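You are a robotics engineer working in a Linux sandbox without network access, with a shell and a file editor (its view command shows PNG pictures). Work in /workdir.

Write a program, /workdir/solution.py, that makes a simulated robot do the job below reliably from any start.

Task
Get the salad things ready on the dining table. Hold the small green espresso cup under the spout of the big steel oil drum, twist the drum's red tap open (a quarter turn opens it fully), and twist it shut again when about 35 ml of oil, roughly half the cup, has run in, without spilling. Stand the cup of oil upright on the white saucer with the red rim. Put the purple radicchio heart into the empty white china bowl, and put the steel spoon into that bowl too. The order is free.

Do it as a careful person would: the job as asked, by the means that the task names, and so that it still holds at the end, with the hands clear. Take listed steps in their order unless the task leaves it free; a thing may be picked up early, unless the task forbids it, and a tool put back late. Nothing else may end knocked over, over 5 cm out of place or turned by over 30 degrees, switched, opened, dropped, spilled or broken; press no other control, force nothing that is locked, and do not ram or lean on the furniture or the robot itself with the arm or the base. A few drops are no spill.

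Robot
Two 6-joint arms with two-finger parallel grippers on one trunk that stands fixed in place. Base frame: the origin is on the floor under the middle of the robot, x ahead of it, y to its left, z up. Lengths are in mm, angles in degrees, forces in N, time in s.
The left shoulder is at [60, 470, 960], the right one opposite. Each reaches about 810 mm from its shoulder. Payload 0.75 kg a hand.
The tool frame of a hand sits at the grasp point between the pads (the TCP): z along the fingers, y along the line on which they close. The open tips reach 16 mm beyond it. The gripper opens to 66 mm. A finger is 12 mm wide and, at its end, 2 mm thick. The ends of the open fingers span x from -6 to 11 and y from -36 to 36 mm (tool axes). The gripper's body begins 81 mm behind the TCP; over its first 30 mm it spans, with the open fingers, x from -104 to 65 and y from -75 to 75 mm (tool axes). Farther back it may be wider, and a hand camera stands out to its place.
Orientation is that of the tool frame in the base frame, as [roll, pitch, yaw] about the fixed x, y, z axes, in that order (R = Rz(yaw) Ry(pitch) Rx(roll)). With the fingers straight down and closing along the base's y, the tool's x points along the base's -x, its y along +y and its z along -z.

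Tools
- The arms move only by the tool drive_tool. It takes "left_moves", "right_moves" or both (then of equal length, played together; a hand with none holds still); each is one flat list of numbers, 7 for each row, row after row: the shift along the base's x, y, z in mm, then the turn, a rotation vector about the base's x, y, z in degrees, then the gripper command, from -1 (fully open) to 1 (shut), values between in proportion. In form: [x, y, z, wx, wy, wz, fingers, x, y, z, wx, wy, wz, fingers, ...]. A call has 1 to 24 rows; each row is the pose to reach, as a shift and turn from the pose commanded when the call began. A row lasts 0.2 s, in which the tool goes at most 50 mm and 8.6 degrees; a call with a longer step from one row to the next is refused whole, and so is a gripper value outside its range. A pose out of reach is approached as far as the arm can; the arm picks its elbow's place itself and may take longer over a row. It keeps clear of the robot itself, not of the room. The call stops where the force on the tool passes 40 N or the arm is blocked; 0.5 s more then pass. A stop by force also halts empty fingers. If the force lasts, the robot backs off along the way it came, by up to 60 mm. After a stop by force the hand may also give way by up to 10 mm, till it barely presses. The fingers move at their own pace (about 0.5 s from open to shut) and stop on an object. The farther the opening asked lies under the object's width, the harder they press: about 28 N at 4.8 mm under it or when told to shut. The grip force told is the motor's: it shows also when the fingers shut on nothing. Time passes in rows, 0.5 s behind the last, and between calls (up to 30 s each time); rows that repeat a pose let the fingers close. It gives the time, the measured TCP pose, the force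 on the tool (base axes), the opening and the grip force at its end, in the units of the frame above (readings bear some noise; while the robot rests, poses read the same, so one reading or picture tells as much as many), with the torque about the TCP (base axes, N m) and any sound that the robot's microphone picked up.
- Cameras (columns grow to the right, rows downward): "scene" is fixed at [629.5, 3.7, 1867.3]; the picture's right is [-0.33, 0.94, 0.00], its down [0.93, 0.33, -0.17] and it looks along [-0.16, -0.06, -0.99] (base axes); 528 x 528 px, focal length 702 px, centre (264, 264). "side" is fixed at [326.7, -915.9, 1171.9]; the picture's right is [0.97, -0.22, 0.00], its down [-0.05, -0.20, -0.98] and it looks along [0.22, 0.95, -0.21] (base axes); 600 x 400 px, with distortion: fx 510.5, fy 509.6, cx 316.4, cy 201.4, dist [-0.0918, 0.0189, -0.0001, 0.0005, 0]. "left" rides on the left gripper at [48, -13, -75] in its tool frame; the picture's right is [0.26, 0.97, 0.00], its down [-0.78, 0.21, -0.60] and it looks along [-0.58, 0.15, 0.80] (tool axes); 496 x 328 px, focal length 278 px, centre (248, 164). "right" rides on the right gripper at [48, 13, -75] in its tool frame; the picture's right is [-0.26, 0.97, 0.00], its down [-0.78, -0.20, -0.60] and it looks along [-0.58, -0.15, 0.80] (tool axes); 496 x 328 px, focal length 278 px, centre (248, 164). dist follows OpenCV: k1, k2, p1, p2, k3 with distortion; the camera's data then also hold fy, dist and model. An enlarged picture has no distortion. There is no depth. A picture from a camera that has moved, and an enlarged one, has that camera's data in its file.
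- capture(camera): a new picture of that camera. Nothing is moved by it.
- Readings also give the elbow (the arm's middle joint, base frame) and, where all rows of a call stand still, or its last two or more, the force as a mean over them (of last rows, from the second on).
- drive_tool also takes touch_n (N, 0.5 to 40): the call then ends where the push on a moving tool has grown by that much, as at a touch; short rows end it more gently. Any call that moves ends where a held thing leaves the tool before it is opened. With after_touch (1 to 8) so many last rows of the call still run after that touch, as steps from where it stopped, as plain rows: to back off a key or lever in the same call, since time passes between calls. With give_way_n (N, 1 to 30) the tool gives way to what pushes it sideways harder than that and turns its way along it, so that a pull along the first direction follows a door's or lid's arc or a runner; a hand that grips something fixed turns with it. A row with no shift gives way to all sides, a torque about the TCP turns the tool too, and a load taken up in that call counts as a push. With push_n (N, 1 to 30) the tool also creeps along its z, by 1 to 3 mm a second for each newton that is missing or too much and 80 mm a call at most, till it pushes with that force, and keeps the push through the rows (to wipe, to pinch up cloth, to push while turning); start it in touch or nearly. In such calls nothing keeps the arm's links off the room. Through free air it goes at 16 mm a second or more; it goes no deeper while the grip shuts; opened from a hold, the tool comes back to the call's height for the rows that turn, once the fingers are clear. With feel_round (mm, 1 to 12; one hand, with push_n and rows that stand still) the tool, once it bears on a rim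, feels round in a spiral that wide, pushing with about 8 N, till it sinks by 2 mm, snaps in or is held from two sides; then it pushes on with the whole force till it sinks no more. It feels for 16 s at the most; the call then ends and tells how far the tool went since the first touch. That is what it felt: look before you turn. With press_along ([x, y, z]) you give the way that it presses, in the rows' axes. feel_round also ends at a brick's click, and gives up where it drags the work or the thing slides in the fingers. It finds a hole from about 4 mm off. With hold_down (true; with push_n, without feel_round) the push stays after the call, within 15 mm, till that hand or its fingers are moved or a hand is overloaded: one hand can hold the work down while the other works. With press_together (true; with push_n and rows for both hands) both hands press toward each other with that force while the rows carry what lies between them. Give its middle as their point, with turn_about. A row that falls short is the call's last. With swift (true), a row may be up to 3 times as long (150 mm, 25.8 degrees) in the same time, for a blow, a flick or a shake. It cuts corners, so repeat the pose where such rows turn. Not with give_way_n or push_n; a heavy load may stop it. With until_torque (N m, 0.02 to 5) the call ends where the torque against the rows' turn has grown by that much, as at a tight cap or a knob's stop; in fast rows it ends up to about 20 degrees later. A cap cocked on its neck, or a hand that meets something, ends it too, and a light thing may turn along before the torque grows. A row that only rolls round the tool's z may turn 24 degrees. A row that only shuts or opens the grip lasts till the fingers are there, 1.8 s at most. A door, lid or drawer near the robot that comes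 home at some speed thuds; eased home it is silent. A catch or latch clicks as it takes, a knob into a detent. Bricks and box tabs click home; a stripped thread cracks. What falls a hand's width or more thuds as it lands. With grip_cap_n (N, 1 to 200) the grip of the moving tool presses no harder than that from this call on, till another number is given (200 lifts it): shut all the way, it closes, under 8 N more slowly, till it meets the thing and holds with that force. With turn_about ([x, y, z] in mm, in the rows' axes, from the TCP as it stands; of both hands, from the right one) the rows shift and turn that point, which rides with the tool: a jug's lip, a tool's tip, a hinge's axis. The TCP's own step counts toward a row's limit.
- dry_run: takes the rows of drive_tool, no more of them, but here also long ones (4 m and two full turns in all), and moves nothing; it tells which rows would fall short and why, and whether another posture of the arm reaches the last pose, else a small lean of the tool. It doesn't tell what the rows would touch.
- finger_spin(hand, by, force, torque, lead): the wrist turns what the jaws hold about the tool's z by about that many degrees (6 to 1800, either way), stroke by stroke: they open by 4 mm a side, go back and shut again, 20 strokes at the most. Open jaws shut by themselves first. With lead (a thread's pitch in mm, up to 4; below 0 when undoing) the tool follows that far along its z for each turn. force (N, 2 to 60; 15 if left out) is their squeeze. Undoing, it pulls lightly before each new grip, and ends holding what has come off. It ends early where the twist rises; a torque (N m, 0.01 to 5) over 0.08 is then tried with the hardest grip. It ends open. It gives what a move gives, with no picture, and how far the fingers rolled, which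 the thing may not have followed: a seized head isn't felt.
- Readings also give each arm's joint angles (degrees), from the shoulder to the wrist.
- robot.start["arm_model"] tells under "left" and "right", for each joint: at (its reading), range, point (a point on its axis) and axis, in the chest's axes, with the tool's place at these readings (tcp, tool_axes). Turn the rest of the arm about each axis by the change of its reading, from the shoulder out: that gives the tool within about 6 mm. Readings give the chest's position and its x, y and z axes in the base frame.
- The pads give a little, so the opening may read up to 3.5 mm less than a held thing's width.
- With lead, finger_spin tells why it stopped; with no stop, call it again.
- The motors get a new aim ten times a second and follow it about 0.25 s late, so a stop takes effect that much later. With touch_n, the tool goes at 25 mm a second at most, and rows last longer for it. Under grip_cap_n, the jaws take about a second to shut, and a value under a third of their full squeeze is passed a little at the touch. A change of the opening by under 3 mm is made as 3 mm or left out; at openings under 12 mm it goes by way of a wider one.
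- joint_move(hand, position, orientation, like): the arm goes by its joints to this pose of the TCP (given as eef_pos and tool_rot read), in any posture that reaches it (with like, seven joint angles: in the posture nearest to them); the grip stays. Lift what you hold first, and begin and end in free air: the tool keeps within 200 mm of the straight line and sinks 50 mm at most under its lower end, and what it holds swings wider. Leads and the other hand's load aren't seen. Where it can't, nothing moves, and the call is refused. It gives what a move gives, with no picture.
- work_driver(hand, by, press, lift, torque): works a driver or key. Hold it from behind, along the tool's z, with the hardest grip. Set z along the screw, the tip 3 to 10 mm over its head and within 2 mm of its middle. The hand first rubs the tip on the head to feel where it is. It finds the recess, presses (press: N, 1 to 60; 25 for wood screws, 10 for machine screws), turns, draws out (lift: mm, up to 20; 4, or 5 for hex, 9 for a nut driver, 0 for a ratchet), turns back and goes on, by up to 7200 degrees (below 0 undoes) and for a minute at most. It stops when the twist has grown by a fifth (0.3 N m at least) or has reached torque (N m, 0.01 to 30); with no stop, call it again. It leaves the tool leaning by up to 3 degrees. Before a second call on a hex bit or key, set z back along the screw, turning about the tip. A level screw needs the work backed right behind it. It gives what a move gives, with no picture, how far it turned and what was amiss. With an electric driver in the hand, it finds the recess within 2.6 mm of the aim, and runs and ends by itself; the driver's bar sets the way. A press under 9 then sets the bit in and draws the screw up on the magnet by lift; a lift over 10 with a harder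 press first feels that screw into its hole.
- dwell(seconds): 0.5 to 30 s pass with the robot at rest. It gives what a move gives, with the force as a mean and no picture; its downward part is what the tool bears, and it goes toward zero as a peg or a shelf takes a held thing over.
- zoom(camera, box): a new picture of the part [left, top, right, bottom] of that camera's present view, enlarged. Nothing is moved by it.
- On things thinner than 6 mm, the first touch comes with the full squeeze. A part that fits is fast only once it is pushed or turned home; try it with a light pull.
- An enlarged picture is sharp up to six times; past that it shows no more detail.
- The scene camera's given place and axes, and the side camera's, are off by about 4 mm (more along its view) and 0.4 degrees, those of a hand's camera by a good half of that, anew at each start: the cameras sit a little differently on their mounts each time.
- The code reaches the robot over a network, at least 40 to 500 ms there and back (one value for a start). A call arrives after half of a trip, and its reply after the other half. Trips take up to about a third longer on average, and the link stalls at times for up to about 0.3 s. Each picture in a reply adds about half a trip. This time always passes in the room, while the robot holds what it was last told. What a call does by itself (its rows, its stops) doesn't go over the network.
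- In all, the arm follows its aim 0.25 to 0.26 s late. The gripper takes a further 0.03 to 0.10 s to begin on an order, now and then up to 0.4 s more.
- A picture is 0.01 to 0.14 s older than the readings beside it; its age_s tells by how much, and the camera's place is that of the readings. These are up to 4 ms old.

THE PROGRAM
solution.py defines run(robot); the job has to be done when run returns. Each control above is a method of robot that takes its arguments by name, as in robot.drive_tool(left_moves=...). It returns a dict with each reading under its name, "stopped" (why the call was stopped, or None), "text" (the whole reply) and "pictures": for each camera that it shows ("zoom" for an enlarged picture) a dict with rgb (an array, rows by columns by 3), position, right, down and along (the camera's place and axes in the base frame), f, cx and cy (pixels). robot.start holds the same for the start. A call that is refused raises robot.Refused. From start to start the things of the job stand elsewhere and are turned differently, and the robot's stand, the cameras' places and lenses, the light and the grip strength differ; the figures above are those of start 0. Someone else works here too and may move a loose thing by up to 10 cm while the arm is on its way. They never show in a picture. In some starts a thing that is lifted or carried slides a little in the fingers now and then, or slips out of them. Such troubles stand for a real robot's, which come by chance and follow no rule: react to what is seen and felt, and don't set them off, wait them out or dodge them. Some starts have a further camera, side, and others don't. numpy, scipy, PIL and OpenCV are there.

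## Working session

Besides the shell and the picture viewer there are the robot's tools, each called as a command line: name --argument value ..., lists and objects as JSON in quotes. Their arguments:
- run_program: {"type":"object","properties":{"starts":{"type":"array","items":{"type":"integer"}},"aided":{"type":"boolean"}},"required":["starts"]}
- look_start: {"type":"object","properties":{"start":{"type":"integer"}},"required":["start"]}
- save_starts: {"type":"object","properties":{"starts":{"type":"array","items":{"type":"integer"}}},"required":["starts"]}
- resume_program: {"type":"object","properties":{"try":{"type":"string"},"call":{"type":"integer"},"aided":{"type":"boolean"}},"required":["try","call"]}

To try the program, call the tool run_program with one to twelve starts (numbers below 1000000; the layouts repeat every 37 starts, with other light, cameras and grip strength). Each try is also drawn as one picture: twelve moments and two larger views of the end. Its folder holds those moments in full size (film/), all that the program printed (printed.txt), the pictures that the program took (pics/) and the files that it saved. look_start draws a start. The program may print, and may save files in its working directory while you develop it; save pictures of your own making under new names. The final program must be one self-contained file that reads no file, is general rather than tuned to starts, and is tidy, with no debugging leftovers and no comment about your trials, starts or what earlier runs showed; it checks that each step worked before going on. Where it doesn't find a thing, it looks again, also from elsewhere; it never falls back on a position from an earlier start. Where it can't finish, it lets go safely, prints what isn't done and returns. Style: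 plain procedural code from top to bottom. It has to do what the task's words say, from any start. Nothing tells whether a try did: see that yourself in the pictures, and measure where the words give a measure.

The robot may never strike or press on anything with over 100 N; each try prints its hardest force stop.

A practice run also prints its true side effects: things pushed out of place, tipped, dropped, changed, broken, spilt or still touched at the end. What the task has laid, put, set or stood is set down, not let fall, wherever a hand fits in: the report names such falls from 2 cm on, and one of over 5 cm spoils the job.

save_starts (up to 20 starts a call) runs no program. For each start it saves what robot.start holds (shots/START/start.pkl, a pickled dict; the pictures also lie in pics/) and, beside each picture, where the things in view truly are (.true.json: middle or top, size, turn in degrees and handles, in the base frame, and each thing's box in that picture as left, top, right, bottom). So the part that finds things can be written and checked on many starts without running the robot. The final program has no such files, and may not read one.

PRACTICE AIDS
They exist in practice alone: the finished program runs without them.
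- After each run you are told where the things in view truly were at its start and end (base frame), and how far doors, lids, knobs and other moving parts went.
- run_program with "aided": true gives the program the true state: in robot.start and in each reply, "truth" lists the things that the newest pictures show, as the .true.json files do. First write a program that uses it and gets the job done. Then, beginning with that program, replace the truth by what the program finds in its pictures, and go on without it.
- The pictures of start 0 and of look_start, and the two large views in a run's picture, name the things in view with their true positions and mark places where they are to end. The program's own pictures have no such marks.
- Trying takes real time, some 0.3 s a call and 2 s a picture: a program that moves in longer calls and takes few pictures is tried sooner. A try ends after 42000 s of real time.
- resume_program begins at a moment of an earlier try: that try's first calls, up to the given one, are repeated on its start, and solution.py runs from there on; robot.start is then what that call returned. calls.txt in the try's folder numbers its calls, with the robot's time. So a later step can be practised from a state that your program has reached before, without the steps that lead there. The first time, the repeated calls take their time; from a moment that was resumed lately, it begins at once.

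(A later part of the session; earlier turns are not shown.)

```bash
cd /workdir && cat src/e_oil.py src/f_run.py
```

```text
# The cup

CUP_DIP = 30.0
UNDER_SPOUT = np.array([4.0, -8.0, -88.0])
SLIDE = 40.0


def cup_grasp(centre, heading):
    return centre + 14 * UP - 2 * level(heading), tool_axes(heading, CUP_DIP)


def best_heading(centre, usual, skip, handle=None):
    """The way for the left hand to point at a cup: clear of things, and with the fingers clear of the handle."""
    def cost(heading):
        tcp, axes = cup_grasp(centre, heading)
        crowd = sum(crowding(spread(hand_points(WIDE), tcp - back * axes[..., 2], axes), skip) for back in (0, 50))
        off = 0.0 if handle is None else np.abs(wrap(handle - heading))
        return (crowd + strain("left", tcp, axes) + 0.05 * (heading - usual) ** 2
                + 3 * np.maximum(np.minimum(off - 42, 158 - off), 0) ** 2)

    headings = usual + np.arange(-70.0, 71.0, 2.0)
    return headings[cost(headings).argmin()]


def pick_cup(robot):
    find(robot, "cup")
    cup = things["cup"]
    tcp, axes = cup_grasp(cup[:3], best_heading(cup[:3], heading_of(cup[:3] - SHOULDER["left"]), ["cup"], cup[3]))
    goal = close_in(robot, "left", "cup", tcp, axes, WIDE, [(-8, 0, 60), (-3, 0, 28)])
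    return goal and move(robot, "left", *goal, step=8.0, free=False) and grip(robot, "left", "cup", tcp, axes)


def move_cup(robot, centre, heading):
    """Carry the cup upright to a place, in a line that bulges out round the tap as far as it must."""
    arm = arms["left"]
    goal = as_read("left", *cup_grasp(centre, heading))
    points = np.vstack([hand_points(arm["gap"]), arm["load"]])
    paths = [line("left", *goal, 12.0, bulge * level(things["lever"][3])) for bulge in (0, 30, 60, 90)]
    crowd = [crowding(spread(points, *arm_pose("left", path)) - arm["bias"][0], room=8.0).max() for path in paths]
    return follow(robot, "left", paths[np.argmin(np.add(crowd, [0, 20, 30, 40]))]) and still_held("left")


def lift_cup(robot, by):
    return move(robot, "left", pose("left")[0] + by * UP, step=8.0) and still_held("left")


def slide_cup(robot, by):
    swivel(robot, "left", arms["left"]["joints"], by * eased(9)[:, 0])
    return still_held("left")


def cup_offset(robot):
    """How far the cup's middle is from its place under the spout."""
    under = placed(UNDER_SPOUT + 3 * UP, things["lever"])
    cup = from_above(robot, "cup", under)
    return np.inf if cup is None else length(cup[:2] - under[:2])


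def stand_beside_spout(robot):
    """Standing the cup there sets it upright and tells the table's height; it is then located and gripped anew."""
    heading = things["lever"][3] + 102
    beside = placed(UNDER_SPOUT, things["lever"]) - 58 * level(heading)
    if not (lift_cup(robot, 26.0) and move_cup(robot, beside + 26 * UP, heading) and lift_cup(robot, -14.0)
            and touch_down(robot, "left", 36.0) and still_held("left")):
        return False
    set_fingers(robot, "left", WIDE)
    arms["left"]["load"] = NOTHING
    return seen_from_above(robot, "cup", beside) and grip(robot, "left", "cup", *cup_grasp(things["cup"][:3], heading))


def hold_under_spout(robot):
    """The spout is barely higher than the cup, so the cup is slid in from the front, just off the table."""
    out = placed(UNDER_SPOUT, things["lever"]) - SHOULDER["left"]
    swing = -np.degrees(SLIDE / length(out[:2]))
    front, heading = SHOULDER["left"] + turn(swing * UP) @ out, things["lever"][3] + 102 + swing
    standing = arms["left"]["tcp"][2]
    if not (lift_cup(robot, 8.0) and move_cup(robot, front + 6 * UP, heading) and move_cup(robot, front + 3 * UP, heading)):
        return False
    trim_height(robot, "left", standing + 2.0)
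    if slide_cup(robot, SLIDE) and cup_offset(robot) < 8:
        return True
    slide_cup(robot, -SLIDE)
    return False


# The tap

OIL_ML, MOST_AT_ONCE, USUAL_FLOW = 35.0, 15.0, 8.5
FORK, FORK_OPEN = 26.0, 38.0
OPEN_ANGLE = 36.0
PRESS = 15.0
WATCH = np.array([118.0, 82.0, 98.0])
CUP_INSIDE = np.array([[-22.0, 13.5], [-10.4, 22.0], [7.0, 23.9], [25.0, 24.9]])

oil = dict(ml=0.0, seconds=0.0)


def fork_pose(lever, slant, offset=(0.0, 0.0, 0.0)):
    """The right hand, camera on top, with its fingertips astride the lever or at an offset in the lever's frame."""
    skew, dip = slant
    axes = tool_axes(lever[3] + 180 + skew, dip, 180.0)
    tips = np.stack([36 - 0.22 * skew, -0.15 * skew, 0 * skew - 3], -1) + offset
    return placed(tips, lever) - 16 * axes[..., 2], axes


def fork_slant():
    """Skew and dip keep the right hand off the left one; as much of them as the arm's reach allows."""
    def cost(skew, dip):
        return strain("right", *fork_pose(things["lever"], (skew, dip), (-10, 0, 8))) - 10 * skew - 8 * dip

    return best_of(cost, [(0, 18), (15, 30)])[0]


def watch_pose(lever, slant):
    """The right hand with its camera looking past the lever at the cup's far wall."""
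    axes = tool_axes(lever[3] + 200 + slant[0] / 3, min(slant[1], 25.0), 180.0)
    return placed(WATCH, lever) - axes @ [48, 13, -75], axes


def unturned(lever):
    """A sighting of the lever with its known yaw, anchored where the fingers meet it."""
    yaw = things["lever"][3]
    return upright(placed([33, 0, 0], lever) - 33 * level(yaw), yaw)


def feel_lever(robot, slant):
    """The lever's place as the right arm reads it: seen from two places, and its top felt with the fingertips."""
    seen = things["lever"]
    for offset, reach in (((20, 25, 45), 35.0), ((0, 0, 34), 15.0)):
        move(robot, "right", *fork_pose(unturned(seen), slant, offset), step=12.0, width=54.0)
        picture = look(robot, "right")
        seen, quality = find_near(picture, MODELS["lever"], unturned(seen), reach)
        if quality < 0.55:
            return None
    move(robot, "right", *fork_pose(unturned(seen), slant, (0, 0, 34)), step=12.0)
    touched = set_fingers(robot, "right", 6.0, grip_cap_n=30.0) < 9 and touch_down(robot, "right", 42.0)
    tcp, axes = pose("right")
    guess = upright([*seen[:2], (tcp + axes @ [-6.5, 0, 16])[2] - 6], seen[3])
    lever = unturned(fit(picture, MODELS["lever"], seen, guess, [10, 10, 0.1, 10, 1, 1])[0])
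    move(robot, "right", tcp + 14 * UP, step=8.0, free=False)
    move(robot, "right", *fork_pose(lever, slant, (36, 6, 28)), step=12.0, width=FORK_OPEN)
    return lever if touched else None


def straddle(robot, lever, slant, angle):
    """Come in along the lever, which stands open by that angle, with a finger on either side of it."""
    aside = 40 * np.sin(np.radians(angle))
    for offset in ((36, aside + 6, 0), (0, aside, 0)):
        tcp, axes = fork_pose(lever, slant, offset)
        move(robot, "right", tcp, axes, step=10.0, width=FORK_OPEN)
        trim_height(robot, "right", tcp[2])
    return arms["right"]["joints"], aside


def press_shut(robot, q, stop, extra=PRESS):
    """Push the lever against its stop, which is expected at a sideways offset from q; gives the offset reached."""
    return swivel(robot, "right", q, [stop - 3, stop + extra / 2] + [stop + extra] * 2, FORK)


def withdraw(robot, lever, slant, q, stop):
    swivel(robot, "right", q, [stop - 4] * 3, FORK_OPEN)
    move(robot, "right", *fork_pose(lever, slant, (36, 6, 0)), step=10.0)
    move(robot, "right", *watch_pose(lever, slant), step=15.0, width=WIDE)


def twist_tap(robot, lever, slant, rows):
    """Feel the stop, then swing the lever open, hold it for so many rows and swing it shut, all in one call."""
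    q, _ = straddle(robot, lever, slant, 0.0)
    stop = press_shut(robot, q, 4.0)
    felt = stop < 4.0 + PRESS - 6
    if felt:
        tcp, axes = pose("right")
        arm = local(tcp + 16 * axes[:, 2], lever)[0] + 0.22 * slant[0]
        stroke = arm * np.tan(np.radians(OPEN_ANGLE)) + FORK - 8
        offsets = stop + np.r_[-4, -0.6 * stroke, [-stroke] * (rows + 1), -0.5 * stroke, -2, PRESS / 2, [PRESS] * 2]
        if swivel(robot, "right", q, offsets) < stop - 1.2:
            press_shut(robot, q, stop, 1.6 * PRESS)
    withdraw(robot, lever, slant, q, stop)
    return felt


def make_sure_shut(robot, lever, slant):
    """Check the lever from above and push it shut again if it stands open."""
    for attempt in range(4):
        seen = from_above(robot, "lever", things["lever"])
        angle = 0.0 if seen is None else wrap(seen[3] - things["lever"][3])
        if seen is not None and angle < 2.0:
            return
        q, aside = straddle(robot, lever, slant, angle)
        withdraw(robot, lever, slant, q, press_shut(robot, q, aside + 4, PRESS + 5 * attempt))
    raise Unfinished("the tap could not be shut")


def oil_in(picture, cup):
    """Millilitres in the cup, from the height at which its far wall turns from white to the oil's olive."""
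    heights = np.arange(-20.0, 22.0, 0.25)
    radii = np.interp(heights, *CUP_INSIDE.T)
    eye = local(picture["position"], cup)
    wall = radii[:, None, None] * level(heading_of(-eye) + np.arange(-70, 71, 2)) + heights[:, None, None] * UP
    at_rim = wall + (eye - wall) * (25.3 - wall[..., 2:]) / (eye[2] - wall[..., 2:])
    visible = length(at_rim[..., :2]) < 23
    visible = visible[6:] & visible[:-6]
    blue = np.log(sample(cv2.GaussianBlur(picture["rgb"][..., 2], (0, 0), 1.0), project(picture, placed(wall, cup))) + 10)
    score = np.sum(np.clip(blue[6:] - blue[:-6], -0.4, 0.4) * visible, 1) / np.maximum(visible.sum(1), 25)
    if score.max() < 0.2:
        return 0.0
    return float(np.pi * np.sum(radii[:score.argmax() + 3] ** 2) * 0.25 / 1000 + 3.5)


def measure_oil(robot, lever):
    cup = upright(placed(UNDER_SPOUT + 8 * UP, lever))
    for _ in range(3):
        picture = look(robot, "right", cup[:3] + 20 * UP, 50.0, look(robot, "right"))
        seen = find_near(picture, CUP_RIM, cup, 35.0)[0]
        seen, quality = fit(picture, CUP_RIM, seen, upright(seen[:3]), [10, 10, 10, 0.1, 6, 6], 0.3)
        if quality > 0.5:
            return oil_in(picture, seen)
        move(robot, "right", pose("right")[0] + 12 * level(lever[3] + 90) + 6 * UP, step=12.0)
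    raise Unfinished("the cup's inside could not be seen")


def draw_oil(robot, slant):
    """Let the oil in by brisk turns of the tap, each timed by what the earlier ones brought."""
    lever, flow = None, USUAL_FLOW
    for _ in range(10):
        if oil["ml"] > OIL_ML - 2.5 or oil["seconds"] > 9.0 or not still_held("left") or cup_offset(robot) > 12:
            return
        if lever is None:
            lever = feel_lever(robot, slant)
            continue
        if oil["seconds"]:
            flow = max(oil["ml"] / oil["seconds"], USUAL_FLOW / 2)
        rows = int(np.clip(round(min(OIL_ML - oil["ml"], MOST_AT_ONCE) / flow / 0.2) - 1, 1, 16))
        if not twist_tap(robot, lever, slant, rows):
            lever = None
            continue
        oil["seconds"] += 0.2 * (rows + 1)
        make_sure_shut(robot, lever, slant)
        oil["ml"] = measure_oil(robot, lever)


def work_tap(robot):
    """With the cup under the spout, bring the right hand to the tap, draw the oil, and take hand and cup away again."""
    slant = fork_slant()
    try:
        swing_to(robot, "right", arm_joints("right", arm_pose("right", PARKED)[0] + [60, 120, 0], tool_axes(30.0, 25.0, 180.0)))
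        travel(robot, "right", arm_joints("right", *fork_pose(things["lever"], slant, (40, 40, 60))))
        draw_oil(robot, slant)
    finally:
        back_away(robot, "right", 90.0)
        swing_to(robot, "right", PARKED)
        slide_cup(robot, -SLIDE)


def fill_cup(robot):
    for _ in range(4):
        find(robot, "lever")
        if pick_cup(robot) and stand_beside_spout(robot) and hold_under_spout(robot):
            work_tap(robot)
        if oil["ml"] > OIL_ML - 5:
            return
        put_down(robot, "left")
    raise Unfinished(f"about {oil['ml']:.0f} ml ran in")


def set_on_saucer(robot):
    """Carry the cup over the saucer, centre it there by what the scene camera shows of both, and set it down."""
    if not lift_cup(robot, 22.0):
        return
    for _ in range(5):
        over = things["saucer"][:3] + 39 * UP
        heading = best_heading(over - 18 * UP, heading_of(over - SHOULDER["left"]), [])
        if not move_cup(robot, over, heading):
            return
        find(robot, "saucer")
        cup = from_above(robot, "cup", over)
        cup = over if cup is None else cup[:3]
        if length(things["saucer"][:2] - cup[:2]) < 5:
            lift_cup(robot, -6.0)
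            return
        arms["left"]["bias"][0][:2] = (pose("left")[0] - cup_grasp(cup, heading)[0])[:2]
    raise Unfinished("the cup could not be centred over the saucer")


def stands_on_saucer(robot):
    find(robot, "saucer")
    return (seen_from_above(robot, "cup", things["saucer"][:3] + 21 * UP)
            and length(things["cup"][:2] - things["saucer"][:2]) < 14)


def serve_cup(robot):
    for _ in range(4):
        find(robot, "saucer")
        if holding("left") or pick_cup(robot):
            set_on_saucer(robot)
        put_down(robot, "left")
        if stands_on_saucer(robot):
            return
    raise Unfinished("it could not be held")


# The job

def get_ready(robot):
    for hand in SHOULDER:
        arms[hand] = dict(width=WIDE, load=NOTHING)
    take_readings(robot.start)
    for hand in arms:
        swing_to(robot, hand, PARKED)


def survey(robot, names):
    """Note where these things stand now; one that is missing is looked for again by the step that needs it."""
    for name in names:
        try:
            find(robot, name)
        except Unfinished:
            continue


def attempt(robot, failure, step, *arguments):
    try:
        step(robot, *arguments)
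    except (Unfinished, robot.Refused) as reason:
        print(f"Not done: {failure} ({reason}).")
        for hand in arms:
            if holding(hand):
                put_down(robot, hand)
            park(robot, hand)


def run(robot):
    get_ready(robot)
    survey(robot, MODELS)
    attempt(robot, "the spoon is not in the bowl", put_in_bowl, "spoon")
    survey(robot, ["saucer", "cup"])
    attempt(robot, "the radicchio is not in the bowl", put_in_bowl, "radicchio")
    survey(robot, ["saucer"])
    attempt(robot, "the cup is not half full of oil", fill_cup)
    attempt(robot, "the cup is not on the saucer", serve_cup)
```

```bash
cd /workdir && cat wrap.py
```

```text
# ---- development wrapper ----
import traceback, time as _time
from PIL import Image
np.set_printoptions(precision=1,suppress=True,linewidth=220)
NAMES={'cup':'espresso cup','saucer':'saucer','radicchio':'radicchio heart','bowl':'china bowl','spoon':'spoon','lever':'oil tap'}
D={'n':0,'t':0,'T':{},'k':0}
def true_pose(n):
    t=D['T'].get(NAMES[n])
    if t is None: return None
    c=np.array(t['centre'],float); yaw=t.get('yaw',0)
    if n=='cup': c=c-11*level(yaw)
    if n=='saucer': c[2]=803
    if n=='bowl': c[2]=864
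    if n=='radicchio': yaw+=90
    if n=='lever': c=np.array([*t['pivot'][:2],904.]); yaw=225+t['now']
    return np.r_[c,wrap(yaw),t.get('tilt',0),0]
def say(*a):
    with open('log.txt','a') as f: print(f"[{D['n']} {D['t']:.0f}s]",*a,file=f)
class Proxy:
    def __init__(s,r): s.r=r; s.start=D['start']=r.start; s.Refused=r.Refused; s.note(r.start)
    def note(s,rep):
        D['t']=rep.get('clock',D['t'])
        if 'left_force' in rep: D['rep']=rep
        for t in rep.get('truth') or []: D['T'][t['name']]=t
    def __getattr__(s,k):
        def f(**kw):
            D['n']+=1; rep=getattr(s.r,k)(**kw); s.note(rep)
            if rep.get('stopped'): say('STOPPED',k,rep['stopped'])
            for key in rep:
                if 'sound' in key and rep[key]: say('SOUND',rep[key])
            return rep
        return f
def overlay(tag,p,model,x,size=260):
    rad=size_of(model)+20
    v=facing(p,x[:3],rad,2*rad/size); im=np.clip(v['rgb'],0,255).astype(np.uint8); im[~v['seen']]=im[~v['seen']]//2+np.uint8([0,0,70])
    for a in project(v,placed(contour(v,model,x)[0],x)): cv2.circle(im,(int(a.real),int(a.imag)),1,(0,255,255),-1)
    D['k']+=1; Image.fromarray(cv2.resize(im,(size,size))).save(f"o{D['n']:03d}_{D['k']:02d}_{tag}.png")
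def hook(name,after):
    f=globals()[name]
    def g(*a,**k):
        r=f(*a,**k); after(r,*a,**k); return r
    globals()[name]=g
def diff(x,n):
    t=true_pose(n)
    return '' if t is None else f'true {t[:5]} err {x[:3]-t[:3]}'
def _near(r,p,m,*a,**k):
    n=([n for n in MODELS if MODELS[n] is m]+['cup'])[0]; say('near',n,r[0],f'q{r[1]:.2f}',diff(r[0],n)); overlay(n,p,m,r[0])
hook('find_near',_near)
def _table(r,p,n,c,reach,grain):
    if reach<400 or r[1]<.5: say('top',n,r[0][:4],f'q{r[1]:.2f}',diff(r[0],n))
    if reach<400 and r[1]<.8: overlay('top'+n,p,MODELS[n],r[0])
hook('find_on_table',_table)
def hdr(axes): return Rotation.from_matrix(axes).as_euler('ZYZ',degrees=True)-[0,90,0]
def _follow(r,robot,hand,path,*a,**k):
    t,R=arm_pose(hand,path[-1]); A=arms[hand]
    say(' ',hand[0],len(path),'at',A['tcp'],hdr(A['axes']).round(),'err',A['tcp']-t,f"rot {length(turn_of(A['axes']@R.T)):.1f} gap {A['gap']:.1f}",'q',A['joints'].round()[[0,1,3,4,5,6]],'F',np.round(D['rep'][hand+'_force']),'sag',A['sag'][[1,3]],'' if r else 'STOP')
hook('follow',_follow)
hook('grip',lambda r,robot,hand,n,*a: say('grip',n,r,arms[hand]['gap'],'bias',arms[hand].get('bias',[0])[0]))
hook('touch_down',lambda r,*a: say('touch',r))
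hook('lies_in_bowl',lambda r,robot,n: say('in bowl',n,r,things.get(n),D['T'].get(NAMES[n])))
hook('stands_on_saucer',lambda r,robot: say('on saucer',r,things.get('cup'),D['T'].get(NAMES['cup'])))
hook('fork_slant',lambda r: say('slant',r))
def _oil(r,p,cup):
    e=local(p['position'],cup)-25*UP
    say('OIL',round(r,1),cup,f'elev {np.degrees(np.arctan2(e[2],length(e[:2]))):.0f}',D['T'].get(NAMES['cup'])); overlay('oil',p,CUP_RIM,cup,400); keep('oil',p)
hook('oil_in',_oil)
hook('twist_tap',lambda r,robot,lv,sl,h: say('twist',h,r))
hook('feel_lever',lambda r,*a: say('felt',r,'scene',things['lever'],'true',true_pose('lever')))
hook('cup_offset',lambda r,*a: say('cup offset',round(r,1)))
def _swivel(r,robot,hand,q,offs,*a):
    A=arms[hand]; say('  swivel',hand[0],np.array(offs),f'-> {r:.1f}','at',A['tcp'],f"gap {A['gap']:.1f}",'dq',(A['joints']-q).round(2).tolist(),'F',np.round(D['rep'][hand+'_force']),'tap',(D['T'].get('oil tap') or {}).get('now'),(D['T'].get('oil tap') or {}).get('pivot'))
hook('swivel',_swivel)
_run=run
def run(robot):
    try: (globals().get('trial') or _run)(Proxy(robot))
    except Exception: say(traceback.format_exc()); print('CRASH',traceback.format_exc()[-300:])
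    say('end')
import pickle
def dump(tag):
    pickle.dump((arms,things,D['start'],oil),open(f"state_{D['n']:03d}_{tag}.pkl",'wb'))
def restore(robot,path):
    import glob
    f=glob.glob('/workdir/runs/'+path+'*.pkl')[0]
    a,t,s,o=pickle.load(open(f,'rb')); oil.update(o); arms.update(a); things.update(t); robot.start=D['start']=s; D['n']=int(f.split('state_')[1][:3])
for _n in ('survey','put_in_bowl','pick_cup','stand_beside_spout','hold_under_spout','work_tap','fill_cup','feel_lever','measure_oil'):
    if _n in globals(): hook(_n,lambda r,*a,_n=_n,**k: dump(_n))
def keep(tag,p):
    pickle.dump((p,dict(D['T']),dict(things),{h:dict(arms[h]) for h in arms}),open(f"k{D['n']:03d}_{tag}.pkl",'wb'))
```

```bash
cd /workdir && ls runs | tail -20 && ls runs/024_start3 | head -80 && cat tv.py && cat tl.py && cat tr3.py tr4.py
```

```text
013_start1
014_start1
015_start1
016_start1
017_start0
017_start12
017_start7
018_start7
019_start1
019_start7
020_start1
020_start7
021_start1
022_start7
023_start7
024_start0
024_start10
024_start14
024_start3
025_start1
calls.txt
film
film.png
o018_01_spoon.png
o044_02_radicchio.png
o046_03_radicchio.png
o065_04_cup.png
o067_05_cup.png
pics
printed.txt
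solution.py
state_014_survey.pkl
state_037_put_in_bowl.pkl
state_039_survey.pkl
state_058_put_in_bowl.pkl
state_059_survey.pkl
state_069_pick_cup.pkl
state_078_stand_beside_spout.pkl
state_088_hold_under_spout.pkl
import glob
for f in sorted(glob.glob('src/*.py')): exec(open(f).read())
import dev,time,sys
from PIL import Image
np.set_printoptions(precision=1,suppress=True,linewidth=200)
NAMES={'cup':'espresso cup','saucer':'saucer','radicchio':'radicchio heart','bowl':'china bowl','spoon':'spoon','lever':'oil tap'}
def true_pose(T,n):
    t=T.get(NAMES[n])
    if t is None: return None
    c=np.array(t['centre'],float); yaw=t.get('yaw',0)
    if n=='cup': c=c-11*level(yaw)
    if n=='saucer': c[2]=803
    if n=='bowl': c[2]=864
    if n=='radicchio': yaw+=90
    if n=='lever': c=np.array([*t['pivot'][:2],904.]); yaw=225+t['now']
    return upright(c,yaw)
def layout(s):
    st,T=dev.load(s); T={**T.get('side',{}),**T['scene']}; things.clear()
    for n in MODELS:
        t=true_pose(T,n); things[n]=t if t is not None else upright([679,71,904],225)
def prep(p):
    p=dict(p)
    for k in ('position','right','down','along'): p[k]=np.array(p[k],float)
    p['seen']=np.ones(p['rgb'].shape[:2],bool); return p
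def drawn(p,model,x,size=240,rad=None):
    rad=rad or size_of(model)+20
    v=facing(p,x[:3],rad,2*rad/size); im=np.clip(v['rgb'],0,255).astype(np.uint8); im[~v['seen']]=im[~v['seen']]//2+np.uint8([0,0,90])
    for a in project(v,placed(contour(v,model,x)[0],x)): cv2.circle(im,(int(a.real),int(a.imag)),1,(0,255,255),-1)
    return cv2.resize(im,(size,size))
def sheet(ims,cols,path='/tmp/m.png'):
    ims=ims+[0*ims[0]]*(-len(ims)%cols)
    Image.fromarray(np.vstack([np.hstack(ims[i:i+cols]) for i in range(0,len(ims),cols)])).save(path)
def one(s):
    st,T=dev.load(s); p=prep(st['pictures']['scene']); out=f'{s:2d} '; bad=[]; things.clear()
    for n in ['lever','bowl','saucer','radicchio','cup','spoon']:
        t=true_pose(T['scene'],n); out+=f'| {n[:3]} '
        for k,(x,q) in enumerate(search_table(p,n)):
            e=x[:2]-t[:2] if t is not None else np.zeros(2)
            out+=f'{q:.2f}'+('* ' if length(e)<22 else ' ')
            if length(e)<22: things.setdefault(n,x)
            if k==0 and length(e)>22: bad.append(drawn(p,MODELS[n],x))
    return out,bad
if __name__=='__main__':
    from multiprocessing import Pool
    t0=time.time(); R=Pool(2).map(one,range(27))
    for o,b in R: print(o)
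    print(time.time()-t0); B=sum([b for o,b in R],[])
    if B: sheet(B[:24],6)
exec(open('tv.py').read().split("def one")[0])
for s in range(27):
    layout(s); lv=things['lever']
    o=f'{s:2d} pivot {lv[:2]} '
    for n in ('saucer','cup','radicchio','spoon','bowl'):
        o+=f'{n[:3]} {local(things[n][:3],lv)[:2].round().astype(int)} '
    o+=f" cupyaw {wrap(things['cup'][3]):.0f}"
    print(o)
def pour_out(robot):
    lift_cup(robot,40.)
    t,R=pose('left'); move(robot,'left',t-60*unit(R[:,2]*[1,1,0]),R)
    q=arms['left']['joints']; follow(robot,'left',[q+[0,0,0,0,0,0,k] for k in np.arange(5,150,5)*np.sign(-q[6])]); robot.dwell(seconds=6)
def trial(robot):
    for hand in SHOULDER: arms[hand]=dict(width=WIDE,load=NOTHING)
    take_readings(robot.start)
    for hand in arms: swing_to(robot,hand,PARKED)
    for n in ('lever','bowl','saucer','radicchio','cup'): find(robot,n)
    fill_cup(robot)
    serve_cup(robot)
def pour_out(robot):
    lift_cup(robot,60.)
    t,R=pose('left'); move(robot,'left',t+[-110,-20,0],R)
    q=arms['left']['joints']; follow(robot,'left',[q+[0,0,0,0,0,0,k] for k in np.arange(5,170,5)*np.sign(-q[6])]); robot.dwell(seconds=10)
def trial(robot):
    restore(robot,'022_start7/state_094')
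    pour_out(robot)
```

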